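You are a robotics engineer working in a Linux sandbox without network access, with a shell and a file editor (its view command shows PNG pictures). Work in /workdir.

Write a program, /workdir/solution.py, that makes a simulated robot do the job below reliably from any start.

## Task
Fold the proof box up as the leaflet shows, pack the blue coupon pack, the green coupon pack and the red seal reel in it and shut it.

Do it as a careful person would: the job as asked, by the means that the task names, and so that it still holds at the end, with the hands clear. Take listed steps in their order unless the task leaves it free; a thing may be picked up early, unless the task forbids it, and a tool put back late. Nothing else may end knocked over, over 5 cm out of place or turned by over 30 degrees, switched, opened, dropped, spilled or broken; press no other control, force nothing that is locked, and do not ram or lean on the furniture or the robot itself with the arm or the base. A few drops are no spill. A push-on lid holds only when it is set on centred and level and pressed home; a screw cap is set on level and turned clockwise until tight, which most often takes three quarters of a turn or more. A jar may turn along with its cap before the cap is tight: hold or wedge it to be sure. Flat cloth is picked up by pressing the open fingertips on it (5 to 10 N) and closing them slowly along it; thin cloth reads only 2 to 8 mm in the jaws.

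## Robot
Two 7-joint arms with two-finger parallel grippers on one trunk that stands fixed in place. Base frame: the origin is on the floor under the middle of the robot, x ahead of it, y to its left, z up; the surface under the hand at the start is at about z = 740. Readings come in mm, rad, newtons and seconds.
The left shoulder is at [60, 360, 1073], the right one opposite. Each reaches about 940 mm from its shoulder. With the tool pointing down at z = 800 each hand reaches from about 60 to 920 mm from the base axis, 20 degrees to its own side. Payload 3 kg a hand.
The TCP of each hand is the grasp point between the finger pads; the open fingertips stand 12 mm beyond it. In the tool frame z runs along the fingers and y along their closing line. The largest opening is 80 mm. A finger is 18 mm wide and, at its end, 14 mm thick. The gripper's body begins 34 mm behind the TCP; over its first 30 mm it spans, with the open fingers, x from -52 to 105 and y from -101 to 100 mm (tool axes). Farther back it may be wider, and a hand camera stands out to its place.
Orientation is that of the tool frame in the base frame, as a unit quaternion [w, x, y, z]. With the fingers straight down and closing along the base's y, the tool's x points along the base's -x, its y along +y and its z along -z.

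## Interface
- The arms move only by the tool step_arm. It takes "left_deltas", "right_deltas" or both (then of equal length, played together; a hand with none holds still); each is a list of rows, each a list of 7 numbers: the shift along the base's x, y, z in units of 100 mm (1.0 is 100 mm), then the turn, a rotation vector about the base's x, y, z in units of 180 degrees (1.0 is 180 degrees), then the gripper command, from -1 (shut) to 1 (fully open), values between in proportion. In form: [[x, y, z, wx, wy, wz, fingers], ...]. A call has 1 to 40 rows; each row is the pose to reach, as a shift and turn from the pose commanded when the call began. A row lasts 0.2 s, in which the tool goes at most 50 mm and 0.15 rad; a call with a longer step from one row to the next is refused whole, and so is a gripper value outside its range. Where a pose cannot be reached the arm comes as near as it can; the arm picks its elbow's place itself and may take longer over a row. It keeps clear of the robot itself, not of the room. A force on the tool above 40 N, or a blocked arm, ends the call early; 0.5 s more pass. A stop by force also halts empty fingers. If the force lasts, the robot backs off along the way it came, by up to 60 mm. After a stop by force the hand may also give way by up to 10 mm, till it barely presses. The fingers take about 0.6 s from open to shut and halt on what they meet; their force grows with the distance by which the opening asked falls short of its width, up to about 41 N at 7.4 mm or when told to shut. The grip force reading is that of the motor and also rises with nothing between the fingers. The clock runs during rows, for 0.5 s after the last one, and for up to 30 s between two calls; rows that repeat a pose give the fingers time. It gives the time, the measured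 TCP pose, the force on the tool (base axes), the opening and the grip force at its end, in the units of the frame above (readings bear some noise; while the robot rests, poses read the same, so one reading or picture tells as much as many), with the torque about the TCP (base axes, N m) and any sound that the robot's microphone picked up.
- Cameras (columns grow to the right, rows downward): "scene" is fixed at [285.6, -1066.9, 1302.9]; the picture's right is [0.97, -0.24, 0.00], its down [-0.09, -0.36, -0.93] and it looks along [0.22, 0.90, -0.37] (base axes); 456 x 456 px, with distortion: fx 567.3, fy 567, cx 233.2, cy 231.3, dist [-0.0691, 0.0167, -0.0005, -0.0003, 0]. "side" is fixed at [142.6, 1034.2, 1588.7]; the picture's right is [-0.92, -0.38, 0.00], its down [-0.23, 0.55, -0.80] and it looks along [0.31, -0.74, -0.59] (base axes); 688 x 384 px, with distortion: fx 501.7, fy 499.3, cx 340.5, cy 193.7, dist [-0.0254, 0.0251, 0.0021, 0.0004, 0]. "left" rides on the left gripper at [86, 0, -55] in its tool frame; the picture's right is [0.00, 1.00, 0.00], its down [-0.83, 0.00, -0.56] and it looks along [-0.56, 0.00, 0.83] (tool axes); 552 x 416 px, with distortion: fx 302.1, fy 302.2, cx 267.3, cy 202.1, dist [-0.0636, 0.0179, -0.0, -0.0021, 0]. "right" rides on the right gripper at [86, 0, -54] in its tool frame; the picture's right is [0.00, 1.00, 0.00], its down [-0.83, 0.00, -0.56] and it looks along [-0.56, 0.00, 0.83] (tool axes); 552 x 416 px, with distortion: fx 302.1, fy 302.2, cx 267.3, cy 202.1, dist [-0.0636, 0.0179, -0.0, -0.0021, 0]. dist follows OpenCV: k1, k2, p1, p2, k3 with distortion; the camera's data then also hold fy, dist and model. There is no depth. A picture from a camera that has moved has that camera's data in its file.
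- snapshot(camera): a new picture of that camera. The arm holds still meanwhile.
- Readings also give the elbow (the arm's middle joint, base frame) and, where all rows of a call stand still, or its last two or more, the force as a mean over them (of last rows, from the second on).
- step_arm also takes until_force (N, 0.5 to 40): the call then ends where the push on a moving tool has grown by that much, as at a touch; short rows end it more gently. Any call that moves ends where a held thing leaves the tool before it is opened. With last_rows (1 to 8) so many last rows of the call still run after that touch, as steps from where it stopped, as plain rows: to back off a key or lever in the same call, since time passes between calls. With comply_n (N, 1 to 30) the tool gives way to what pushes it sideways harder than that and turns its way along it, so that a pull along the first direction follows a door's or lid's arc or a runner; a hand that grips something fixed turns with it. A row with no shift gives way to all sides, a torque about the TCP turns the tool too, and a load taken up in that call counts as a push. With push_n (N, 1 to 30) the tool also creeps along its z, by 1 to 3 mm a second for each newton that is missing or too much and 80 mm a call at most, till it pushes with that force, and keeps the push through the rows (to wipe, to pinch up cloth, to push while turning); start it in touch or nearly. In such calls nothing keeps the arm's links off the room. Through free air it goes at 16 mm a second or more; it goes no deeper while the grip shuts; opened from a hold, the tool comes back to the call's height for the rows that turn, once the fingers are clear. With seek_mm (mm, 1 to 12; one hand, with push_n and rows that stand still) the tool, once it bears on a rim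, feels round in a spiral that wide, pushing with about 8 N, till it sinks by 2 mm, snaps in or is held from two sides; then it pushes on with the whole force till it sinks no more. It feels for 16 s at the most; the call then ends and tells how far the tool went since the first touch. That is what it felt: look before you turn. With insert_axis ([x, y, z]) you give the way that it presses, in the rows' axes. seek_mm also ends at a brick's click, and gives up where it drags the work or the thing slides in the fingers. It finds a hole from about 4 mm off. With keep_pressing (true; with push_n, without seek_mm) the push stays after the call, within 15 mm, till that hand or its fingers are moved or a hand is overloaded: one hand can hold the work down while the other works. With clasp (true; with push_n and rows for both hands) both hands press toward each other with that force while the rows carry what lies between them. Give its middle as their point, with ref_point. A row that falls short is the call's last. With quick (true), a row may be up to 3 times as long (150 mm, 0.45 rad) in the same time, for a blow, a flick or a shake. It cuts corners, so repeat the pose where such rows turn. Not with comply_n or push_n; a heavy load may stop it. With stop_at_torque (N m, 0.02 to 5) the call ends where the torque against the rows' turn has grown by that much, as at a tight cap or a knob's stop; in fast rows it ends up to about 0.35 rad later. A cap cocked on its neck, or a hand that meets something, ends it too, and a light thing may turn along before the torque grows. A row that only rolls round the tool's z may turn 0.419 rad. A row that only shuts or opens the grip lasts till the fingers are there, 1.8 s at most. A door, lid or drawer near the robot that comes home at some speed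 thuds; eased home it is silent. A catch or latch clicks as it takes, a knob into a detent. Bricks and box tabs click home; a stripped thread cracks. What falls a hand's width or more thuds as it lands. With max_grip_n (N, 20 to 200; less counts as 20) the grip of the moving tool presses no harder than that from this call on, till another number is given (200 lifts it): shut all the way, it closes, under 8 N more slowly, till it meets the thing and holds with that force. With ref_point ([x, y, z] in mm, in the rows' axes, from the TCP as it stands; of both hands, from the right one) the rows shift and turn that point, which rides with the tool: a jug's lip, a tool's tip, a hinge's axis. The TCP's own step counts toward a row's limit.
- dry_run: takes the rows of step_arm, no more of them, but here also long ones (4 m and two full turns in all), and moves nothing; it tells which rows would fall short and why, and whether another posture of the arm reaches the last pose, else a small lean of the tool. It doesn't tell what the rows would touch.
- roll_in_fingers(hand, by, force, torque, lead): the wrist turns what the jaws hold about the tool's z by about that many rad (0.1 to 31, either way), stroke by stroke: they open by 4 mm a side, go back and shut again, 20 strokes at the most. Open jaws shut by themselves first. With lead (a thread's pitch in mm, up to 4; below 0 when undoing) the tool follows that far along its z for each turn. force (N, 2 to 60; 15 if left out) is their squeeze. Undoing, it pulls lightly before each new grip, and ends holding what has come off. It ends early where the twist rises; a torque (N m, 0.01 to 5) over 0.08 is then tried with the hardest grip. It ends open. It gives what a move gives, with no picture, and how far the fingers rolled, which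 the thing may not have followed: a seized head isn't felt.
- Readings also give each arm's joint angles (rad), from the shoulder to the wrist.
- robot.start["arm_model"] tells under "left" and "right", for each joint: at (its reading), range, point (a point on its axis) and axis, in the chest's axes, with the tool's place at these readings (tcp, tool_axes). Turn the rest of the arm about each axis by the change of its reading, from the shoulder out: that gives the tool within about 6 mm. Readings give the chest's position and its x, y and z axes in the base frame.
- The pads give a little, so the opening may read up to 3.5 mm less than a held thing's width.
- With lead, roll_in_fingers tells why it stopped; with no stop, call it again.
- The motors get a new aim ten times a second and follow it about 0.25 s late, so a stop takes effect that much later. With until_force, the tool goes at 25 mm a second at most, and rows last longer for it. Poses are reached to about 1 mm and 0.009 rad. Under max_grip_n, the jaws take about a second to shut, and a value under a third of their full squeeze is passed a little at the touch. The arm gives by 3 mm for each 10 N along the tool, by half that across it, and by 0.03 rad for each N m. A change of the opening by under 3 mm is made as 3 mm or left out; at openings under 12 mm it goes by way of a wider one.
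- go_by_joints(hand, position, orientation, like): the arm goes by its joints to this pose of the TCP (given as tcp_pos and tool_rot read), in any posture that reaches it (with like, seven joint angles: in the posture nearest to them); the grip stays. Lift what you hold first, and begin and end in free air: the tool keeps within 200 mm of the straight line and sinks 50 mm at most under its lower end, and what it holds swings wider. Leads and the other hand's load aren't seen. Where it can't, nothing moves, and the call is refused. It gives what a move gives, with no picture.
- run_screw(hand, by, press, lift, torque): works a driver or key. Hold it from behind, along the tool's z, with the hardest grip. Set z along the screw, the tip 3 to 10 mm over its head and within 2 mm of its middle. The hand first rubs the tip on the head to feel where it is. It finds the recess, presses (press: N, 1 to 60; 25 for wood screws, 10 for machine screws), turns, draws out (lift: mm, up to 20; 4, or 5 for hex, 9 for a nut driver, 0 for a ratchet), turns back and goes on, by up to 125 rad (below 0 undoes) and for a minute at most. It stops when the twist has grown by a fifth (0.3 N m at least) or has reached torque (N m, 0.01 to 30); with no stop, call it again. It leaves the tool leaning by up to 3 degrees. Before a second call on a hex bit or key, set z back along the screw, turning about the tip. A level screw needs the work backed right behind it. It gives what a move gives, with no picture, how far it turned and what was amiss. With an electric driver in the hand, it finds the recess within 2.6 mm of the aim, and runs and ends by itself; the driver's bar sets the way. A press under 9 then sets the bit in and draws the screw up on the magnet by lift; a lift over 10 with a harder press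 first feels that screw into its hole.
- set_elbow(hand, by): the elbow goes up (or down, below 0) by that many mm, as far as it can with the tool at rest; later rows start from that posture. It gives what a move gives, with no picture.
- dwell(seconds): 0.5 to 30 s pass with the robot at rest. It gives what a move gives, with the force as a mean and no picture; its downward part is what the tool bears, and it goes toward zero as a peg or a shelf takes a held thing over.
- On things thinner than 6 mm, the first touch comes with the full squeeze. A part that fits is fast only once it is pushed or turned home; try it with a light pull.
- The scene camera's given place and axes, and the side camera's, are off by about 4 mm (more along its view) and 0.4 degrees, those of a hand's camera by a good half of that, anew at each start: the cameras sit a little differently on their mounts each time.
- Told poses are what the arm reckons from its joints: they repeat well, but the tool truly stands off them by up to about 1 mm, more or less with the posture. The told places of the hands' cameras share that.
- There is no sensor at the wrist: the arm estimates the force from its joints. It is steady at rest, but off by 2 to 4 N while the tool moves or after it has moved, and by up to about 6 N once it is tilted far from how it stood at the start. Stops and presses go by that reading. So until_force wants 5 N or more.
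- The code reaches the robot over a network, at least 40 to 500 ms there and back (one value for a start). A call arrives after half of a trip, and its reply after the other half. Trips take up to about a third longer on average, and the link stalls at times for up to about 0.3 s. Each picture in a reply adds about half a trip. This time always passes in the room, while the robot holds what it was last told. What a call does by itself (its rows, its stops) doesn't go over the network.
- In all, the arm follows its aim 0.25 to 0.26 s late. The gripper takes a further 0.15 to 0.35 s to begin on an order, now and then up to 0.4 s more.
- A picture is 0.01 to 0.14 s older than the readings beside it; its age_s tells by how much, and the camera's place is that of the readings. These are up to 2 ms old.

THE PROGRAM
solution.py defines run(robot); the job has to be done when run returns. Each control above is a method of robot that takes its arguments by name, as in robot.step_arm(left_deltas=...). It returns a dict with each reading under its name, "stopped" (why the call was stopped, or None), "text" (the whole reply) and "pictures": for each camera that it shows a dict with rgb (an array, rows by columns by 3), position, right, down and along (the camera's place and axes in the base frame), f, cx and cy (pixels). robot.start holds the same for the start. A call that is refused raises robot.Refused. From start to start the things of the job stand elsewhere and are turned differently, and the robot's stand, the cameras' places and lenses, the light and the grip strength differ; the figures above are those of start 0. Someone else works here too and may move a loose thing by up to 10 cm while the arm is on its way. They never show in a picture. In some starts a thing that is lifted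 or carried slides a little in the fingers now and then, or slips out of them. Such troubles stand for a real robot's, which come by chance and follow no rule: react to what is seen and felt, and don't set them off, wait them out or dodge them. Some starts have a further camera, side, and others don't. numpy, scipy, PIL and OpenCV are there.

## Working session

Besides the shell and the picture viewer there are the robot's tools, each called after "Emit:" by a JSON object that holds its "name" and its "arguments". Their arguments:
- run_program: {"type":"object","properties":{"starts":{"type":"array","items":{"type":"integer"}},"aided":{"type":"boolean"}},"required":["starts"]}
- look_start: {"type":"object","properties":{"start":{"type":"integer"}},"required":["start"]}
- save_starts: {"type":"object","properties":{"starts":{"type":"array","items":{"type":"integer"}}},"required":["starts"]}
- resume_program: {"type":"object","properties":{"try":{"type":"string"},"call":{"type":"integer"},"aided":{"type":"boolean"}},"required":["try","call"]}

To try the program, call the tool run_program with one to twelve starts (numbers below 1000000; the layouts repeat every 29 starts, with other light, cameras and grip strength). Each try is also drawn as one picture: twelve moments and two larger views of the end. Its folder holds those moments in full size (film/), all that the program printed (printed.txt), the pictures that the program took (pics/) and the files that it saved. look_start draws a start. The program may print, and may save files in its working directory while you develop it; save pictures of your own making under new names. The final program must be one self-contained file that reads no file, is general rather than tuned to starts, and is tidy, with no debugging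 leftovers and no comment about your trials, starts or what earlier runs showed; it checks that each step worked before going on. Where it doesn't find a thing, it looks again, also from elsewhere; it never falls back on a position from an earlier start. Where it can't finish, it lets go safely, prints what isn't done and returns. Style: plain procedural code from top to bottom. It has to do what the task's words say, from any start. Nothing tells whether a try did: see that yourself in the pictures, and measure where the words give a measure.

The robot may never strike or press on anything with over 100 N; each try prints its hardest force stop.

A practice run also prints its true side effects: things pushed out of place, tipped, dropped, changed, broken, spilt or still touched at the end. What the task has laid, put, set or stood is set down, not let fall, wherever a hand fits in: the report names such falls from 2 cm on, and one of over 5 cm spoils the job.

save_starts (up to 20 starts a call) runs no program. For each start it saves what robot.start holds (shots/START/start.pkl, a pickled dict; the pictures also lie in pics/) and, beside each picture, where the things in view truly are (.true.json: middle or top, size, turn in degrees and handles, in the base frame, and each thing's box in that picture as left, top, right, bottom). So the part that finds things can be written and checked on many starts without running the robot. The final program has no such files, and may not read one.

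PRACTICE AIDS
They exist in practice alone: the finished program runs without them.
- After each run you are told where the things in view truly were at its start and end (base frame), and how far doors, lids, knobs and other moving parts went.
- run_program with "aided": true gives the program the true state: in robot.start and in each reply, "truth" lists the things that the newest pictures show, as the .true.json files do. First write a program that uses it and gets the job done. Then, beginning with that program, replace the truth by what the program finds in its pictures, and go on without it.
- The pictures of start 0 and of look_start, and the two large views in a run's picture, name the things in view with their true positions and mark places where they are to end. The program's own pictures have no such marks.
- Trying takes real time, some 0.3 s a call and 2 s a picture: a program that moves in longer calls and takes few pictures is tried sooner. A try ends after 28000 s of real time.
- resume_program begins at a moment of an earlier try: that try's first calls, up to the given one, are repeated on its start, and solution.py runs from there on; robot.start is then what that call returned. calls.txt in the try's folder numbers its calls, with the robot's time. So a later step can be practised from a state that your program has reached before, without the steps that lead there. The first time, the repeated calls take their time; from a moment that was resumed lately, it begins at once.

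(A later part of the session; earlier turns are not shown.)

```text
truly, parts that move: proof box lid flap turns from 90 (shut) to 0 (open) degrees: 0 at the start, 0 to 116.5 on the way, 86.9 at the end; proof box right front ear turns from 90 (shut) to 0 (open) degrees: -0 at the start, -27.8 to 145.5 on the way, 89.6 at the end; proof box right side turns from 90 (shut) to 0 (open) degrees: 0 at the start, 0 to 146.1 on the way, 89.2 at the end; proof box left lid wing turns from 90 (shut) to 0 (open) degrees: 0 at the start, 0 to 150.9 on the way, 88.3 at the end; proof box lid turns from 90 (shut) to 0 (open) degrees: 0 at the start, -0.2 to 92.7 on the way, 92.7 at the end; proof box front wall turns from 90 (shut) to 0 (open) degrees: -0 at the start, -0 to 91.4 on the way, 89.4 at the end; proof box wall top turns from 90 (shut) to 0 (open) degrees: -0 at the start, -0 to 97.4 on the way, 89.3 at the end; proof box inner wall turns from 90 (shut) to 0 (open) degrees: 0 at the start, 0 to 107.4 on the way, 89.9 at the end
RESULT None

start 155: the program ran to its end; ended at 291 s after 188 calls; force stops 0; side effects: none; picture: runs/137_start155/film.png
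truly, at the start (base frame, mm): proof box middle [547.0, 121.0, 741.0], turned -171.0 degrees; blue coupon pack middle [454.0, 399.0, 750.0], turned -104.0 degrees; proof box inside top [547.0, 120.0, 743.0], turned -171.0 degrees; green coupon pack middle [603.0, 392.0, 750.0], turned -20.0 degrees; red seal reel middle [532.0, -312.0, 751.0], turned 80.0 degrees; proof box inner wall middle [522.0, 285.0, 741.0], turned to 0.0 degrees (shut 90.0, open 0.0); proof box wall top middle [526.0, 258.0, 741.0], turned to -0.0 degrees (shut 90.0, open 0.0); proof box front wall middle [530.0, 231.0, 741.0], turned to -0.0 degrees (shut 90.0, open 0.0); proof box right front ear middle [416.0, 215.0, 741.0], turned to -0.0 degrees (shut 90.0, open 0.0); proof box lid middle [579.0, -93.0, 741.0], turned to 0.0 degrees (shut 90.0, open 0.0); proof box left lid wing middle [684.0, -80.0, 741.0], turned to 0.0 degrees (shut 90.0, open 0.0); leaflet middle [820.0, 22.0, 873.0], turned -86.0 degrees; proof box lid flap middle [594.0, -192.0, 741.0], turned to 0.0 degrees (shut 90.0, open 0.0); proof box left front ear middle [644.0, 250.0, 741.0], turned to -0.0 degrees (shut 90.0, open 0.0); proof box back wall middle [563.0, 12.0, 741.0], turned to -0.0 degrees (shut 90.0, open 0.0); proof box left back ear middle [677.0, 29.0, 741.0], turned to 0.0 degrees (shut 90.0, open 0.0)
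truly, at the end (base frame, mm): proof box middle [502.0, 116.0, 742.0], turned -180.0 degrees; blue coupon pack middle [456.0, 423.0, 750.0], turned -104.0 degrees; proof box inside top [502.0, 114.0, 743.0], turned -180.0 degrees; green coupon pack middle [603.0, 425.0, 750.0], turned -19.0 degrees; red seal reel middle [532.0, -312.0, 751.0], turned 80.0 degrees; proof box lid middle [504.0, -100.0, 741.0], turned to 0.1 degrees (shut 90.0, open 0.0); proof box front wall middle [501.0, 227.0, 741.0], turned to 0.0 degrees (shut 90.0, open 0.0); proof box left lid wing middle [609.0, -103.0, 742.0], turned to 0.1 degrees (shut 90.0, open 0.0); proof box wall top middle [501.0, 254.0, 742.0], turned to 0.2 degrees (shut 90.0, open 0.0); proof box lid flap middle [504.0, -201.0, 742.0], turned to 0.1 degrees (shut 90.0, open 0.0); proof box back wall middle [503.0, 5.0, 742.0], turned to -0.1 degrees (shut 90.0, open 0.0); proof box left side middle [618.0, 117.0, 742.0], turned to 0.1 degrees (shut 90.0, open 0.0); proof box right lid wing middle [398.0, -104.0, 742.0], turned to 0.1 degrees (shut 90.0, open 0.0); proof box left front ear middle [617.0, 229.0, 742.0], turned to 0.0 degrees (shut 90.0, open 0.0); proof box inner wall middle [501.0, 281.0, 742.0], turned to -0.0 degrees (shut 90.0, open 0.0); proof box right side middle [387.0, 115.0, 746.0], turned to 10.3 degrees (shut 90.0, open 0.0)
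truly, parts that move: proof box inner wall turns from 90 (shut) to 0 (open) degrees: 0 at the start, 0 to 0 on the way, -0 at the end; proof box wall top turns from 90 (shut) to 0 (open) degrees: -0 at the start, -0 to 0.2 on the way, 0.2 at the end; proof box front wall turns from 90 (shut) to 0 (open) degrees: -0 at the start, -0 to -0 on the way, 0 at the end; proof box right front ear turns from 90 (shut) to 0 (open) degrees: -0 at the start, -0 to -0 on the way, 0 at the end; proof box lid turns from 90 (shut) to 0 (open) degrees: 0 at the start, -0.1 to 0.1 on the way, 0.1 at the end; proof box left lid wing turns from 90 (shut) to 0 (open) degrees: 0 at the start, 0 to 0.1 on the way, 0.1 at the end; proof box lid flap turns from 90 (shut) to 0 (open) degrees: 0 at the start, 0 to 0.1 on the way, 0.1 at the end; proof box left front ear turns from 90 (shut) to 0 (open) degrees: -0 at the start, -0 to -0 on the way, 0 at the end
RESULT the near side is not up; the box is not folded, packed or shut

start 156: the program ran to its end; ended at 432 s after 255 calls; force stops 0; side effects: none; picture: runs/137_start156/film.png
truly, at the start (base frame, mm): proof box middle [628.0, -116.0, 741.0], turned 0.0 degrees; blue coupon pack middle [494.0, 314.0, 750.0], turned -9.0 degrees; proof box inside top [628.0, -114.0, 743.0], turned 0.0 degrees; green coupon pack middle [624.0, 422.0, 750.0], turned 106.0 degrees; red seal reel middle [526.0, -359.0, 751.0], turned -50.0 degrees; proof box lid flap middle [629.0, 202.0, 741.0], turned to 0.0 degrees (shut 90.0, open 0.0); proof box left side middle [512.0, -115.0, 741.0], turned to 0.0 degrees (shut 90.0, open 0.0); proof box left front ear middle [512.0, -228.0, 741.0], turned to -0.0 degrees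 (shut 90.0, open 0.0); proof box left lid wing middle [523.0, 104.0, 741.0], turned to 0.0 degrees (shut 90.0, open 0.0); proof box lid middle [628.0, 101.0, 741.0], turned to 0.0 degrees (shut 90.0, open 0.0); proof box front wall middle [628.0, -226.0, 741.0], turned to -0.0 degrees (shut 90.0, open 0.0); proof box left back ear middle [513.0, -5.0, 741.0], turned to 0.0 degrees (shut 90.0, open 0.0); proof box wall top middle [627.0, -254.0, 741.0], turned to -0.0 degrees (shut 90.0, open 0.0); proof box inner wall middle [627.0, -281.0, 741.0], turned to 0.0 degrees (shut 90.0, open 0.0); proof box right lid wing middle [734.0, 104.0, 741.0], turned to 0.0 degrees (shut 90.0, open 0.0); proof box back wall middle [628.0, -5.0, 741.0], turned to -0.0 degrees (shut 90.0, open 0.0)
truly, at the end (base frame, mm): proof box middle [562.0, -115.0, 742.0], turned 1.0 degrees; blue coupon pack middle [494.0, 314.0, 750.0], turned -9.0 degrees; proof box inside top [562.0, -113.0, 743.0], turned 1.0 degrees; green coupon pack middle [624.0, 422.0, 750.0], turned 106.0 degrees; red seal reel middle [525.0, -397.0, 751.0], turned -50.0 degrees; proof box right front ear middle [628.0, -201.0, 768.0], turned to 81.4 degrees (shut 90.0, open 0.0); proof box left front ear middle [499.0, -202.0, 767.0], turned to 84.2 degrees (shut 90.0, open 0.0); proof box right side middle [656.0, -113.0, 766.0], turned to 85.3 degrees (shut 90.0, open 0.0); proof box lid middle [559.0, 102.0, 741.0], turned to 0.0 degrees (shut 90.0, open 0.0); proof box left side middle [469.0, -116.0, 766.0], turned to 86.1 degrees (shut 90.0, open 0.0); proof box front wall middle [564.0, -225.0, 741.0], turned to 0.0 degrees (shut 90.0, open 0.0); proof box right lid wing middle [664.0, 106.0, 742.0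], turned to 0.1 degrees (shut 90.0, open 0.0); proof box right back ear middle [627.0, -31.0, 768.0], turned to 92.0 degrees (shut 90.0, open 0.0); proof box wall top middle [564.0, -253.0, 742.0], turned to 0.1 degrees (shut 90.0, open 0.0); proof box lid flap middle [557.0, 203.0, 742.0], turned to 0.2 degrees (shut 90.0, open 0.0); proof box left back ear middle [494.0, -36.0, 767.0], turned to 97.3 degrees (shut 90.0, open 0.0)
truly, parts that move: proof box lid flap turns from 90 (shut) to 0 (open) degrees: 0 at the start, 0 to 0.2 on the way, 0.2 at the end; proof box left side turns from 90 (shut) to 0 (open) degrees: 0 at the start, 0 to 145.3 on the way, 86.1 at the end; proof box left front ear turns from 90 (shut) to 0 (open) degrees: -0 at the start, -25.5 to 144.9 on the way, 84.2 at the end; proof box left lid wing turns from 90 (shut) to 0 (open) degrees: 0 at the start, 0 to 0.2 on the way, 0.2 at the end; proof box lid turns from 90 (shut) to 0 (open) degrees: 0 at the start, -0.2 to 0.4 on the way, 0 at the end; proof box front wall turns from 90 (shut) to 0 (open) degrees: -0 at the start, -0.1 to 0.1 on the way, 0 at the end; proof box left back ear turns from 90 (shut) to 0 (open) degrees: 0 at the start, -25.5 to 162.4 on the way, 97.3 at the end; proof box wall top turns from 90 (shut) to 0 (open) degrees: -0 at the start, -0 to 0.2 on the way, 0.1 at the end
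RESULT the ears are not in; the box is not folded, packed or shut

start 157: the program ran to its end; ended at 665 s after 376 calls; force stops 0; side effects: none; picture: runs/137_start157/film.png
truly, at the start (base frame, mm): proof box middle [548.0, -133.0, 741.0], turned 24.0 degrees; blue coupon pack middle [536.0, 328.0, 750.0], turned 10.0 degrees; proof box inside top [547.0, -132.0, 743.0], turned 24.0 degrees; green coupon pack middle [809.0, 259.0, 750.0], turned 40.0 degrees; red seal reel middle [561.0, -519.0, 751.0], turned -153.0 degrees; proof box right lid wing middle [555.0, 110.0, 741.0], turned to 0.0 degrees (shut 90.0, open 0.0); proof box inner wall middle [615.0, -284.0, 741.0], turned to -0.0 degrees (shut 90.0, open 0.0); proof box wall top middle [604.0, -259.0, 741.0], turned to -0.0 degrees (shut 90.0, open 0.0); proof box left front ear middle [488.0, -283.0, 741.0], turned to -0.0 degrees (shut 90.0, open 0.0); proof box front wall middle [593.0, -234.0, 741.0], turned to -0.0 degrees (shut 90.0, open 0.0); proof box right back ear middle [609.0, 14.0, 741.0], turned to 0.0 degrees (shut 90.0, open 0.0); proof box lid middle [460.0, 65.0, 741.0], turned to -0.0 degrees (shut 90.0, open 0.0); proof box left side middle [442.0, -180.0, 741.0], turned to 0.0 degrees (shut 90.0, open 0.0); proof box right front ear middle [699.0, -189.0, 741.0], turned to -0.0 degrees (shut 90.0, open 0.0); proof box lid flap middle [419.0, 157.0, 741.0], turned to 0.0 degrees (shut 90.0, open 0.0); proof box back wall middle [503.0, -32.0, 741.0], turned to -0.0 degrees (shut 90.0, open 0.0)
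truly, at the end (base frame, mm): proof box middle [564.0, -115.0, 741.0], turned -2.0 degrees; blue coupon pack middle [536.0, 328.0, 750.0], turned 10.0 degrees; proof box inside top [564.0, -114.0, 743.0], turned -2.0 degrees; green coupon pack middle [809.0, 259.0, 750.0], turned 40.0 degrees; red seal reel middle [561.0, -519.0, 751.0], turned -153.0 degrees; proof box wall top middle [562.0, -199.0, 790.0], turned to 90.1 degrees (shut 90.0, open 0.0); proof box inner wall middle [562.0, -195.0, 766.0], turned to 89.1 degrees (shut 90.0, open 0.0); proof box front wall middle [562.0, -202.0, 766.0], turned to 89.4 degrees (shut 90.0, open 0.0); proof box right front ear middle [624.0, -201.0, 766.0], turned to 89.6 degrees (shut 90.0, open 0.0); proof box lid middle [571.0, 100.0, 750.0], turned to 4.7 degrees (shut 90.0, open 0.0); proof box right side middle [656.0, -118.0, 766.0], turned to 89.2 degrees (shut 90.0, open 0.0); proof box left front ear middle [499.0, -197.0, 766.0], turned to 89.6 degrees (shut 90.0, open 0.0); proof box lid flap middle [574.0, 201.0, 761.0], turned to 1.2 degrees (shut 90.0, open 0.0); proof box left side middle [473.0, -113.0, 766.0], turned to 89.2 degrees (shut 90.0, open 0.0); proof box right lid wing middle [677.0, 100.0, 751.0], turned to 0.2 degrees (shut 90.0, open 0.0); proof box right back ear middle [632.0, -35.0, 766.0], turned to 91.9 degrees (shut 90.0, open 0.0)
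truly, parts that move: proof box right lid wing turns from 90 (shut) to 0 (open) degrees: 0 at the start, 0 to 0.2 on the way, 0.2 at the end; proof box inner wall turns from 90 (shut) to 0 (open) degrees: -0 at the start, -0 to 108 on the way, 89.1 at the end; proof box wall top turns from 90 (shut) to 0 (open) degrees: -0 at the start, -0 to 97.7 on the way, 90.1 at the end; proof box left front ear turns from 90 (shut) to 0 (open) degrees: -0 at the start, -25 to 145.4 on the way, 89.6 at the end; proof box front wall turns from 90 (shut) to 0 (open) degrees: -0 at the start, -0 to 91 on the way, 89.4 at the end; proof box right back ear turns from 90 (shut) to 0 (open) degrees: 0 at the start, -23.1 to 163.4 on the way, 91.9 at the end; proof box lid turns from 90 (shut) to 0 (open) degrees: -0 at the start, -0.2 to 32.3 on the way, 4.7 at the end; proof box left side turns from 90 (shut) to 0 (open) degrees: 0 at the start, 0 to 145.1 on the way, 89.2 at the end
RESULT the lid's near wing is not folded; the box is not packed or shut

start 158: the program ran to its end; ended at 912 s after 532 calls; force stops 0; side effects: none; picture: runs/137_start158/film.png
truly, at the start (base frame, mm): proof box middle [529.0, 58.0, 741.0], turned -32.0 degrees; blue coupon pack middle [503.0, 405.0, 750.0], turned -140.0 degrees; proof box inside top [530.0, 59.0, 743.0], turned -32.0 degrees; green coupon pack middle [720.0, 444.0, 750.0], turned 40.0 degrees; red seal reel middle [553.0, -216.0, 751.0], turned 156.0 degrees; proof box right side middle [626.0, -4.0, 741.0], turned to 0.0 degrees (shut 90.0, open 0.0); proof box right front ear middle [566.0, -99.0, 741.0], turned to -0.0 degrees (shut 90.0, open 0.0); proof box front wall middle [469.0,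 -36.0, 741.0], turned to -0.0 degrees (shut 90.0, open 0.0); proof box wall top middle [455.0, -59.0, 741.0], turned to -0.0 degrees (shut 90.0, open 0.0); proof box inner wall middle [440.0, -82.0, 741.0], turned to 0.0 degrees (shut 90.0, open 0.0); proof box right back ear middle [685.0, 89.0, 741.0], turned to 0.0 degrees (shut 90.0, open 0.0); leaflet middle [860.0, -69.0, 873.0], turned -93.0 degrees; proof box back wall middle [588.0, 151.0, 741.0], turned to -0.0 degrees (shut 90.0, open 0.0); proof box left lid wing middle [557.0, 300.0, 741.0], turned to 0.0 degrees (shut 90.0, open 0.0); proof box left back ear middle [490.0, 213.0, 741.0], turned to 0.0 degrees (shut 90.0, open 0.0); proof box left side middle [431.0, 120.0, 741.0], turned to 0.0 degrees (shut 90.0, open 0.0)
truly, at the end (base frame, mm): proof box middle [510.0, -123.0, 741.0], turned 0.0 degrees; blue coupon pack middle [525.0, -80.0, 753.0], turned -179.0 degrees; proof box inside top [510.0, -121.0, 743.0], turned 0.0 degrees; green coupon pack middle [539.0, -149.0, 753.0], turned 0.0 degrees; proof box wall top middle [510.0, -206.0, 790.0], turned to 90.3 degrees (shut 90.0, open 0.0); proof box lid middle [510.0, -116.0, 789.0], turned to 92.9 degrees (shut 90.0, open 0.0); proof box lid flap middle [510.0, -198.0, 769.0], turned to 86.7 degrees (shut 90.0, open 0.0); proof box inner wall middle [510.0, -202.0, 766.0], turned to 88.9 degrees (shut 90.0, open 0.0); proof box front wall middle [510.0, -210.0, 766.0], turned to 89.4 degrees (shut 90.0, open 0.0); proof box right front ear middle [573.0, -206.0, 766.0], turned to 89.6 degrees (shut 90.0, open 0.0); proof box right lid wing middle [597.0, -118.0, 770.0], turned to 88.7 degrees (shut 90.0, open 0.0); proof box left front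 ear middle [448.0, -206.0, 766.0], turned to 89.6 degrees (shut 90.0, open 0.0); proof box right side middle [602.0, -122.0, 766.0], turned to 89.3 degrees (shut 90.0, open 0.0); proof box left lid wing middle [422.0, -119.0, 770.0], turned to 88.2 degrees (shut 90.0, open 0.0); proof box left side middle [418.0, -123.0, 766.0], turned to 89.3 degrees (shut 90.0, open 0.0); proof box back wall middle [509.0, -35.0, 766.0], turned to 87.4 degrees (shut 90.0, open 0.0)
truly, parts that move: proof box right side turns from 90 (shut) to 0 (open) degrees: 0 at the start, 0 to 145.5 on the way, 89.3 at the end; proof box right front ear turns from 90 (shut) to 0 (open) degrees: -0 at the start, -26.1 to 144.8 on the way, 89.6 at the end; proof box front wall turns from 90 (shut) to 0 (open) degrees: -0 at the start, -0 to 91.5 on the way, 89.4 at the end; proof box wall top turns from 90 (shut) to 0 (open) degrees: -0 at the start, -0 to 97.9 on the way, 90.3 at the end; proof box inner wall turns from 90 (shut) to 0 (open) degrees: 0 at the start, 0 to 108.6 on the way, 88.9 at the end; proof box right back ear turns from 90 (shut) to 0 (open) degrees: 0 at the start, -26.1 to 160.1 on the way, 89.4 at the end; proof box back wall turns from 90 (shut) to 0 (open) degrees: -0 at the start, -0.5 to 90.6 on the way, 87.4 at the end; proof box left lid wing turns from 90 (shut) to 0 (open) degrees: 0 at the start, 0 to 150.9 on the way, 88.2 at the end
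RESULT None

start 159: the program ran to its end; ended at 1085 s after 683 calls; force stops 0; side effects: none; picture: runs/137_start159/film.png
truly, at the start (base frame, mm): proof box middle [497.0, -33.0, 741.0], turned -29.0 degrees; blue coupon pack middle [480.0, 397.0, 750.0], turned 120.0 degrees; proof box inside top [498.0, -31.0, 743.0], turned -29.0 degrees; green coupon pack middle [646.0, 411.0, 750.0], turned -151.0 degrees; red seal reel middle [464.0, -294.0, 751.0], turned -19.0 degrees; proof box right side middle [598.0, -89.0, 741.0], turned to 0.0 degrees (shut 90.0, open 0.0); proof box right front ear middle [543.0, -187.0, 741.0], turned to -0.0 degrees (shut 90.0, open 0.0); proof box left lid wing middle [512.0, 210.0, 741.0], turned to 0.0 degrees (shut 90.0, open 0.0); proof box right back ear middle [652.0, 7.0, 741.0], turned to 0.0 degrees (shut 90.0, open 0.0); proof box lid flap middle [652.0, 244.0, 741.0], turned to 0.0 degrees (shut 90.0, open 0.0); proof box front wall middle [443.0, -130.0, 741.0], turned to -0.0 degrees (shut 90.0, open 0.0); proof box wall top middle [430.0, -153.0, 741.0], turned to -0.0 degrees (shut 90.0, open 0.0); proof box inner wall middle [417.0, -177.0, 741.0], turned to 0.0 degrees (shut 90.0, open 0.0); proof box lid middle [603.0, 156.0, 741.0], turned to 0.0 degrees (shut 90.0, open 0.0); proof box back wall middle [551.0, 64.0, 741.0], turned to -0.0 degrees (shut 90.0, open 0.0); proof box left back ear middle [450.0, 120.0, 741.0], turned to 0.0 degrees (shut 90.0, open 0.0)
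truly, at the end (base frame, mm): proof box middle [504.0, -117.0, 741.0], turned 0.0 degrees; blue coupon pack middle [518.0, -75.0, 753.0], turned -179.0 degrees; proof box inside top [504.0, -116.0, 743.0], turned 0.0 degrees; green coupon pack middle [531.0, -144.0, 753.0], turned -179.0 degrees; red seal reel middle [450.0, -136.0, 754.0], turned 23.0 degrees; proof box wall top middle [504.0, -201.0, 790.0], turned to 89.9 degrees (shut 90.0, open 0.0); proof box lid middle [504.0, -110.0, 789.0], turned to 92.7 degrees (shut 90.0, open 0.0); proof box lid flap middle [504.0, -193.0, 770.0], turned to 86.9 degrees (shut 90.0, open 0.0); proof box inner wall middle [504.0, -197.0, 766.0], turned to 89.2 degrees (shut 90.0, open 0.0); proof box front wall middle [504.0, -204.0, 766.0], turned to 89.4 degrees (shut 90.0, open 0.0); proof box right front ear middle [566.0, -201.0, 766.0], turned to 89.6 degrees (shut 90.0, open 0.0); proof box right lid wing middle [591.0, -114.0, 771.0], turned to 88.9 degrees (shut 90.0, open 0.0); proof box left front ear middle [441.0, -201.0, 766.0], turned to 89.6 degrees (shut 90.0, open 0.0); proof box right side middle [596.0, -118.0, 766.0], turned to 89.2 degrees (shut 90.0, open 0.0); proof box left lid wing middle [416.0, -113.0, 771.0], turned to 88.3 degrees (shut 90.0, open 0.0); proof box left side middle [412.0, -117.0, 766.0], turned to 89.2 degrees (shut 90.0, open 0.0)
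truly, parts that move: proof box right side turns from 90 (shut) to 0 (open) degrees: 0 at the start, 0 to 146.4 on the way, 89.2 at the end; proof box right front ear turns from 90 (shut) to 0 (open) degrees: -0 at the start, -27.9 to 144 on the way, 89.6 at the end; proof box left lid wing turns from 90 (shut) to 0 (open) degrees: 0 at the start, -0.1 to 150.8 on the way, 88.3 at the end; proof box right back ear turns from 90 (shut) to 0 (open) degrees: 0 at the start, -27.9 to 161.1 on the way, 89.4 at the end; proof box lid flap turns from 90 (shut) to 0 (open) degrees: 0 at the start, 0 to 115.7 on the way, 86.9 at the end; proof box front wall turns from 90 (shut) to 0 (open) degrees: -0 at the start, -0 to 91.5 on the way, 89.4 at the end; proof box wall top turns from 90 (shut) to 0 (open) degrees: -0 at the start, -0 to 97.2 on the way, 89.9 at the end; proof box inner wall turns from 90 (shut) to 0 (open) degrees: 0 at the start, 0 to 108.7 on the way, 89.2 at the end
RESULT None

start 160: the program ran to its end; ended at 886 s after 553 calls; force stops 0; side effects: none; picture: runs/137_start160/film.png
truly, at the start (base frame, mm): proof box middle [541.0, -58.0, 741.0], turned 2.0 degrees; blue coupon pack middle [508.0, 329.0, 750.0], turned -37.0 degrees; proof box inside top [541.0, -57.0, 743.0], turned 2.0 degrees; green coupon pack middle [732.0, 298.0, 750.0], turned 72.0 degrees; red seal reel middle [470.0, -321.0, 751.0], turned -50.0 degrees; proof box lid flap middle [527.0, 259.0, 741.0], turned to 0.0 degrees (shut 90.0, open 0.0); proof box lid middle [532.0, 158.0, 741.0], turned to 0.0 degrees (shut 90.0, open 0.0); proof box left lid wing middle [426.0, 156.0, 741.0], turned to 0.0 degrees (shut 90.0, open 0.0); proof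 box right front ear middle [661.0, -166.0, 741.0], turned to -0.0 degrees (shut 90.0, open 0.0); proof box inner wall middle [548.0, -223.0, 741.0], turned to 0.0 degrees (shut 90.0, open 0.0); proof box wall top middle [547.0, -196.0, 741.0], turned to -0.0 degrees (shut 90.0, open 0.0); proof box front wall middle [546.0, -169.0, 741.0], turned to -0.0 degrees (shut 90.0, open 0.0); proof box right lid wing middle [637.0, 166.0, 741.0], turned to 0.0 degrees (shut 90.0, open 0.0); proof box back wall middle [536.0, 52.0, 741.0], turned to -0.0 degrees (shut 90.0, open 0.0); proof box left back ear middle [421.0, 47.0, 741.0], turned to 0.0 degrees (shut 90.0, open 0.0); proof box right side middle [656.0, -53.0, 741.0], turned to 0.0 degrees (shut 90.0, open 0.0)
truly, at the end (base frame, mm): proof box middle [566.0, -115.0, 741.0], turned 0.0 degrees; blue coupon pack middle [582.0, -72.0, 753.0], turned -1.0 degrees; proof box inside top [566.0, -113.0, 743.0], turned 0.0 degrees; green coupon pack middle [594.0, -142.0, 753.0], turned 180.0 degrees; red seal reel middle [514.0, -134.0, 754.0], turned -50.0 degrees; proof box wall top middle [566.0, -198.0, 790.0], turned to 88.3 degrees (shut 90.0, open 0.0); proof box lid middle [566.0, -108.0, 789.0], turned to 92.6 degrees (shut 90.0, open 0.0); proof box lid flap middle [566.0, -190.0, 770.0], turned to 86.9 degrees (shut 90.0, open 0.0); proof box inner wall middle [566.0, -195.0, 766.0], turned to 90.8 degrees (shut 90.0, open 0.0); proof box front wall middle [566.0, -202.0, 766.0], turned to 89.4 degrees (shut 90.0, open 0.0); proof box right front ear middle [629.0, -198.0, 766.0], turned to 89.6 degrees (shut 90.0, open 0.0); proof box right lid wing middle [654.0, -111.0, 771.0], turned to 88.9 degrees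 (shut 90.0, open 0.0); proof box left front ear middle [504.0, -198.0, 766.0], turned to 89.6 degrees (shut 90.0, open 0.0); proof box right side middle [658.0, -115.0, 766.0], turned to 89.2 degrees (shut 90.0, open 0.0); proof box left lid wing middle [479.0, -111.0, 771.0], turned to 88.2 degrees (shut 90.0, open 0.0); proof box left side middle [474.0, -115.0, 766.0], turned to 89.2 degrees (shut 90.0, open 0.0)
truly, parts that move: proof box lid flap turns from 90 (shut) to 0 (open) degrees: 0 at the start, 0 to 117.2 on the way, 86.9 at the end; proof box lid turns from 90 (shut) to 0 (open) degrees: 0 at the start, -0.1 to 92.6 on the way, 92.6 at the end; proof box left lid wing turns from 90 (shut) to 0 (open) degrees: 0 at the start, 0 to 150.9 on the way, 88.2 at the end; proof box right front ear turns from 90 (shut) to 0 (open) degrees: -0 at the start, -26.1 to 146.1 on the way, 89.6 at the end; proof box inner wall turns from 90 (shut) to 0 (open) degrees: 0 at the start, 0 to 109.1 on the way, 90.8 at the end; proof box wall top turns from 90 (shut) to 0 (open) degrees: -0 at the start, -0 to 97.4 on the way, 88.3 at the end; proof box front wall turns from 90 (shut) to 0 (open) degrees: -0 at the start, -0 to 91.5 on the way, 89.4 at the end; proof box right lid wing turns from 90 (shut) to 0 (open) degrees: 0 at the start, 0 to 152.3 on the way, 88.9 at the end
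RESULT None

start 161: the program ran to its end; ended at 277 s after 185 calls; force stops 0; side effects: none; picture: runs/137_start161/film.png
truly, at the start (base frame, mm): proof box middle [607.0, -224.0, 741.0], turned -13.0 degrees; blue coupon pack middle [688.0, 258.0, 750.0], turned 54.0 degrees; proof box inside top [608.0, -222.0, 743.0], turned -13.0 degrees; green coupon pack middle [484.0, 260.0, 750.0], turned 62.0 degrees; red seal reel middle [408.0, -412.0, 751.0], turned -37.0 degrees; proof box lid flap middle [678.0, 86.0, 741.0], turned to 0.0 degrees (shut 90.0, open 0.0); proof box left front ear middle [470.0, -308.0, 741.0], turned to -0.0 degrees (shut 90.0, open 0.0); proof box front wall middle [583.0, -332.0, 741.0], turned to -0.0 degrees (shut 90.0, open 0.0); proof box wall top middle [577.0, -358.0, 741.0], turned to -0.0 degrees (shut 90.0, open 0.0); proof box inner wall middle [571.0, -385.0, 741.0], turned to 0.0 degrees (shut 90.0, open 0.0); proof box left side middle [495.0, -198.0, 741.0], turned to 0.0 degrees (shut 90.0, open 0.0); proof box lid middle [656.0, -13.0, 741.0], turned to 0.0 degrees (shut 90.0, open 0.0); proof box left lid wing middle [553.0, 14.0, 741.0], turned to 0.0 degrees (shut 90.0, open 0.0); proof box right lid wing middle [759.0, -33.0, 741.0], turned to 0.0 degrees (shut 90.0, open 0.0); proof box right front ear middle [695.0, -359.0, 741.0], turned to -0.0 degrees (shut 90.0, open 0.0); proof box left back ear middle [519.0, -91.0, 741.0], turned to 0.0 degrees (shut 90.0, open 0.0)
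truly, at the end (base frame, mm): proof box middle [498.0, -112.0, 742.0], turned -1.0 degrees; blue coupon pack middle [741.0, 272.0, 750.0], turned 54.0 degrees; proof box inside top [498.0, -110.0, 743.0], turned -1.0 degrees; green coupon pack middle [485.0, 324.0, 750.0], turned 0.0 degrees; red seal reel middle [408.0, -412.0, 751.0], turned -37.0 degrees; proof box lid middle [501.0, 104.0, 741.0], turned to 0.0 degrees (shut 90.0, open 0.0); proof box left side middle [405.0, -111.0, 766.0], turned to 85.8 degrees (shut 90.0, open 0.0); proof box front wall middle [496.0, -223.0, 742.0], turned to 0.0 degrees (shut 90.0, open 0.0); proof box left front ear middle [398.0, -223.0, 765.0], turned to -10.9 degrees (shut 90.0, open 0.0); proof box right lid wing middle [606.0, 106.0, 742.0], turned to 0.2 degrees (shut 90.0, open 0.0); proof box wall top middle [496.0, -250.0, 742.0], turned to 0.2 degrees (shut 90.0, open 0.0); proof box lid flap middle [502.0, 205.0, 742.0], turned to 0.1 degrees (shut 90.0, open 0.0); proof box right side middle [613.0, -114.0, 742.0], turned to 0.5 degrees (shut 90.0, open 0.0); proof box back wall middle [499.0, -1.0, 742.0], turned to -0.0 degrees (shut 90.0, open 0.0); proof box left back ear middle [401.0, -1.0, 765.0], turned to -10.9 degrees (shut 90.0, open 0.0); proof box right front ear middle [612.0, -226.0, 742.0], turned to 0.0 degrees (shut 90.0, open 0.0)
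truly, parts that move: proof box lid flap turns from 90 (shut) to 0 (open) degrees: 0 at the start, 0 to 0.1 on the way, 0.1 at the end; proof box left front ear turns from 90 (shut) to 0 (open) degrees: -0 at the start, -24.6 to 0.1 on the way, -10.9 at the end; proof box front wall turns from 90 (shut) to 0 (open) degrees: -0 at the start, -0 to -0 on the way, 0 at the end; proof box wall top turns from 90 (shut) to 0 (open) degrees: -0 at the start, -0 to 0.3 on the way, 0.2 at the end; proof box inner wall turns from 90 (shut) to 0 (open) degrees: 0 at the start, 0 to 0 on the way, -0 at the end; proof box left side turns from 90 (shut) to 0 (open) degrees: 0 at the start, 0 to 144.9 on the way, 85.8 at the end; proof box lid turns from 90 (shut) to 0 (open) degrees: 0 at the start, -0.1 to 0.1 on the way, 0 at the end; proof box left lid wing turns from 90 (shut) to 0 (open) degrees: 0 at the start, 0 to 0.1 on the way, 0.1 at the end
RESULT the far side is not up; the box is not folded, packed or shut

start 162: the program ran to its end; ended at 284 s after 191 calls; force stops 0; side effects: none; picture: runs/137_start162/film.png
truly, at the start (base frame, mm): proof box middle [546.0, -35.0, 741.0], turned 39.0 degrees; blue coupon pack middle [479.0, 384.0, 750.0], turned -60.0 degrees; proof box inside top [545.0, -34.0, 743.0], turned 39.0 degrees; green coupon pack middle [701.0, 464.0, 750.0], turned 48.0 degrees; red seal reel middle [600.0, -279.0, 751.0], turned 174.0 degrees; proof box right lid wing middle [491.0, 202.0, 741.0], turned to 0.0 degrees (shut 90.0, open 0.0); proof box lid flap middle [347.0, 212.0, 741.0], turned to 0.0 degrees (shut 90.0, open 0.0); proof box lid middle [410.0, 133.0, 741.0], turned to -0.0 degrees (shut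 90.0, open 0.0); proof box left front ear middle [526.0, -195.0, 741.0], turned to -0.0 degrees (shut 90.0, open 0.0); proof box right back ear middle [567.0, 123.0, 741.0], turned to 0.0 degrees (shut 90.0, open 0.0); proof box front wall middle [615.0, -122.0, 741.0], turned to -0.0 degrees (shut 90.0, open 0.0); proof box wall top middle [633.0, -143.0, 741.0], turned to -0.0 degrees (shut 90.0, open 0.0); proof box inner wall middle [649.0, -164.0, 741.0], turned to -0.0 degrees (shut 90.0, open 0.0); proof box left side middle [456.0, -108.0, 741.0], turned to 0.0 degrees (shut 90.0, open 0.0); proof box back wall middle [476.0, 51.0, 741.0], turned to -0.0 degrees (shut 90.0, open 0.0); proof box right front ear middle [706.0, -51.0, 741.0], turned to -0.0 degrees (shut 90.0, open 0.0)
truly, at the end (base frame, mm): proof box middle [551.0, -118.0, 742.0], turned -1.0 degrees; blue coupon pack middle [479.0, 384.0, 750.0], turned -60.0 degrees; proof box inside top [551.0, -116.0, 743.0], turned -1.0 degrees; green coupon pack middle [701.0, 464.0, 750.0], turned 48.0 degrees; red seal reel middle [601.0, -396.0, 751.0], turned 174.0 degrees; proof box lid middle [553.0, 98.0, 741.0], turned to 0.0 degrees (shut 90.0, open 0.0); proof box left side middle [458.0, -117.0, 766.0], turned to 85.7 degrees (shut 90.0, open 0.0); proof box front wall middle [550.0, -229.0, 742.0], turned to 0.0 degrees (shut 90.0, open 0.0); proof box left front ear middle [451.0, -229.0, 765.0], turned to -10.8 degrees (shut 90.0, open 0.0); proof box right lid wing middle [659.0, 100.0, 742.0], turned to 0.2 degrees (shut 90.0, open 0.0); proof box wall top middle [550.0, -256.0, 742.0], turned to 0.2 degrees (shut 90.0, open 0.0); proof box right side middle [666.0, -119.0, 746.0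], turned to 10.5 degrees (shut 90.0, open 0.0); proof box lid flap middle [555.0, 199.0, 742.0], turned to 0.1 degrees (shut 90.0, open 0.0); proof box back wall middle [552.0, -7.0, 742.0], turned to -0.0 degrees (shut 90.0, open 0.0); proof box right front ear middle [665.0, -232.0, 746.0], turned to -0.0 degrees (shut 90.0, open 0.0); proof box left back ear middle [454.0, -7.0, 765.0], turned to -10.8 degrees (shut 90.0, open 0.0)
truly, parts that move: proof box right lid wing turns from 90 (shut) to 0 (open) degrees: 0 at the start, 0 to 0.2 on the way, 0.2 at the end; proof box lid flap turns from 90 (shut) to 0 (open) degrees: 0 at the start, 0 to 0.2 on the way, 0.1 at the end; proof box lid turns from 90 (shut) to 0 (open) degrees: -0 at the start, -0.1 to -0 on the way, 0 at the end; proof box left front ear turns from 90 (shut) to 0 (open) degrees: -0 at the start, -24.7 to -0 on the way, -10.8 at the end; proof box right back ear turns from 90 (shut) to 0 (open) degrees: 0 at the start, 0 to 0.1 on the way, 0 at the end; proof box front wall turns from 90 (shut) to 0 (open) degrees: -0 at the start, -0 to -0 on the way, 0 at the end; proof box wall top turns from 90 (shut) to 0 (open) degrees: -0 at the start, -0 to 0.2 on the way, 0.2 at the end; proof box inner wall turns from 90 (shut) to 0 (open) degrees: -0 at the start, -0 to 0.1 on the way, 0.1 at the end
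RESULT the far side is not up; the box is not folded, packed or shut

start 163: the program ran to its end; ended at 281 s after 155 calls; force stops 0; side effects: none; picture: runs/137_start163/film.png
truly, at the start (base frame, mm): proof box middle [629.0, -156.0, 741.0], turned -7.0 degrees; blue coupon pack middle [672.0, 329.0, 750.0], turned -96.0 degrees; proof box inside top [629.0, -155.0, 743.0], turned -7.0 degrees; green coupon pack middle [772.0, 292.0, 750.0], turned -128.0 degrees; red seal reel middle [764.0, -362.0, 751.0], turned -142.0 degrees; proof box left front ear middle [500.0, -253.0, 741.0], turned to -0.0 degrees (shut 90.0, open 0.0); proof box left side middle [514.0, -141.0, 741.0], turned to 0.0 degrees (shut 90.0, open 0.0); proof box wall top middle [611.0, -293.0, 741.0], turned to -0.0 degrees (shut 90.0, open 0.0); proof box front wall middle [615.0, -266.0, 741.0], turned to -0.0 degrees (shut 90.0, open 0.0); proof box inner wall middle [608.0, -320.0, 741.0], turned to 0.0 degrees (shut 90.0, open 0.0); proof box lid flap middle [669.0, 158.0, 741.0], turned to 0.0 degrees (shut 90.0, open 0.0); proof box left lid wing middle [552.0, 75.0, 741.0], turned to 0.0 degrees (shut 90.0, open 0.0); proof box lid middle [657.0, 58.0, 741.0], turned to 0.0 degrees (shut 90.0, open 0.0); proof box left back ear middle [528.0, -32.0, 741.0], turned to 0.0 degrees (shut 90.0, open 0.0); proof box right front ear middle [729.0, -283.0, 741.0], turned to -0.0 degrees (shut 90.0, open 0.0); proof box back wall middle [643.0, -46.0, 741.0], turned to -0.0 degrees (shut 90.0, open 0.0)
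truly, at the end (base frame, mm): proof box middle [581.0, -109.0, 741.0], turned -1.0 degrees; blue coupon pack middle [672.0, 329.0, 750.0], turned -96.0 degrees; proof box inside top [581.0, -108.0, 743.0], turned -1.0 degrees; green coupon pack middle [772.0, 292.0, 750.0], turned -128.0 degrees; red seal reel middle [791.0, -397.0, 751.0], turned -143.0 degrees; proof box lid middle [587.0, 107.0, 741.0], turned to -0.0 degrees (shut 90.0, open 0.0); proof box front wall middle [579.0, -220.0, 742.0], turned to 0.0 degrees (shut 90.0, open 0.0); proof box wall top middle [578.0, -247.0, 742.0], turned to 0.3 degrees (shut 90.0, open 0.0); proof box right lid wing middle [692.0, 107.0, 742.0], turned to 0.1 degrees (shut 90.0, open 0.0); proof box lid flap middle [589.0, 208.0, 742.0], turned to 0.1 degrees (shut 90.0, open 0.0); proof box back wall middle [584.0, 1.0, 741.0], turned to 0.0 degrees (shut 90.0, open 0.0); proof box right side middle [697.0, -112.0, 742.0], turned to 0.1 degrees (shut 90.0, open 0.0); proof box left lid wing middle [481.0, 113.0, 742.0], turned to 0.1 degrees (shut 90.0, open 0.0); proof box inner wall middle [577.0, -274.0, 742.0], turned to -0.0 degrees (shut 90.0, open 0.0); proof box right front ear middle [694.0, -225.0, 742.0], turned to 0.0 degrees (shut 90.0, open 0.0); proof box left side middle [466.0, -106.0, 742.0], turned to 0.6 degrees (shut 90.0, open 0.0)
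truly, parts that move: proof box left front ear turns from 90 (shut) to 0 (open) degrees: -0 at the start, -0 to -0 on the way, 0 at the end; proof box left side turns from 90 (shut) to 0 (open) degrees: 0 at the start, 0 to 6.9 on the way, 0.6 at the end; proof box wall top turns from 90 (shut) to 0 (open) degrees: -0 at the start, -0 to 0.3 on the way, 0.3 at the end; proof box front wall turns from 90 (shut) to 0 (open) degrees: -0 at the start, -0 to -0 on the way, 0 at the end; proof box inner wall turns from 90 (shut) to 0 (open) degrees: 0 at the start, 0 to 0 on the way, -0 at the end; proof box lid flap turns from 90 (shut) to 0 (open) degrees: 0 at the start, 0 to 0.1 on the way, 0.1 at the end; proof box left lid wing turns from 90 (shut) to 0 (open) degrees: 0 at the start, 0 to 0.1 on the way, 0.1 at the end; proof box lid turns from 90 (shut) to 0 (open) degrees: 0 at the start, -0.1 to 0.1 on the way, -0 at the end
RESULT the near side is not up; the box is not folded, packed or shut
```

```bash
cd /workdir; for d in runs/137_*; do echo "== $d $(tail -1 $d/dbg.txt | cut -c1-80)"; grep "INJECT" $d/dbg.txt | sed "s/('//g; s/', /:/g; s/)//g; s/\] row \([0-9/]*\).*/] \1/" | cut -c9-120 | tr '\n' ';'; echo; grep "^[a-z ]*: [a-z]" $d/dbg.txt | grep -v "^stock\|injected" | cut -c1-90; done
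```

```text
== runs/137_start152 RESULT None
 #93 [fold_lengthwise:1023, fold:1000, pry:964] 1/3;
pack blue coupon pack: stopped in row 4 (left hand): the held thing left the tool; the com
== runs/137_start153 RESULT None
 #32 [slide_box:903] 6/7; #84 [fold_lengthwise:1023, fold:1000, pry:982] 1/2; #249 [squeeze_front:1158] 8/15; #299 [fold_back_wall:1294, hold:921] 2/2; #355 [fold_lengthwise:1023, fold:1000, pry:954] 2/2; #376 [fold_lengthwise:1023, fold:1000, pry:962] 1/1; #423 [fold_lengthwise:1022, hold:921] 2/2; #438 [fold_lengthwise:1022, hold:921] 2/2;
fold ears: stopped in row 9 (left hand): the force on the tool passed its limit at 40 N (t
== runs/137_start154 RESULT None
 #129 [hold:921] 1/2; #185 [raise_front:1098, hold:922] 6/7; #214 [raise_front:1102] 1/2; #335 [fold_lengthwise:1023, fold:1000, pry:981] 1/2; #429 [fold_lengthwise:1023, fold:1003] 1/1; #589 [shut:1362, swing_lid:1334, swing_back_wall_up:1268, start_lid:1245, pry:980] 1/1;
== runs/137_start155 RESULT the near side is not up; the box is not folded, packed or shut
 #98 [fold_lengthwise:1023, fold:1000, pry:970] 1/1; #153 [fold_lengthwise:1023, fold:1003] 2/2; #177 [fold_lengthwise:1022, hold:921] 1/2;
== runs/137_start156 RESULT the ears are not in; the box is not folded, packed or shut
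 #88 [fold_lengthwise:1023, fold:1000, pry:962] 1/1; #148 [turn_ear_in:1063] 9/11;
== runs/137_start157 RESULT the lid's near wing is not folded; the box is not packed or shut
 #56 [fold_lengthwise:1023, fold:1003] 1/2; #83 [fold_lengthwise:1023, fold:1009] 2/4; #300 [fold_lengthwise:1023, fold:1000, pry:962] 1/1; #343 [fold_lengthwise:1023, fold:1003] 2/2;
== runs/137_start158 RESULT None
 #314 [fold_lengthwise:1023, fold:1003] 1/2; #362 [fold:1000, pry:955] 6/6; #380 [fold:1000, pry:954] 1/2;
== runs/137_start159 RESULT None
 #86 [fold_lengthwise:1022, hold:922] 4/7; #151 [turn_ear_in:1057] 1/3; #220 [raise_front:1105] 1/4; #303 [fold_lengthwise:1023, fold:1000, pry:970] 1/1; #341 [fold_lengthwise:1022, hold:924] 1/3; #402 [fold_lengthwise:1023, fold:1003] 1/2; #418 [fold_lengthwise:1022, hold:922] 1/7; #435 [slide_box:908] 1/3; #489 [fold:1000, pry:980] 1/1;
pack red seal reel: stopped in row 9 (right hand): the held thing left the tool; the comma
== runs/137_start160 RESULT None
 #127 [fold_lengthwise:1023, fold:1000, pry:980] 1/1; #202 [turn_ear_in:1057] 2/3;
== runs/137_start161 RESULT the far side is not up; the box is not folded, packed or shut
 #105 [fold_lengthwise:1023, fold:1000, pry:955] 2/6; #133 [fold_lengthwise:1023, fold:1000, pry:980] 1/1; #173 [fold_lengthwise:1023, fold:1000, pry:970] 5/5;
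== runs/137_start162 RESULT the far side is not up; the box is not folded, packed or shut
 #111 [fold_lengthwise:1023, fold:1000, pry:982] 1/2; #161 [fold_lengthwise:1023, fold:1003] 1/2;
== runs/137_start163 RESULT the near side is not up; the box is not folded, packed or shut
 #73 [fold_lengthwise:1023, fold:1000, pry:982] 2/2; #124 [fold_lengthwise:1023, fold:1000, pry:981] 1/2;
```

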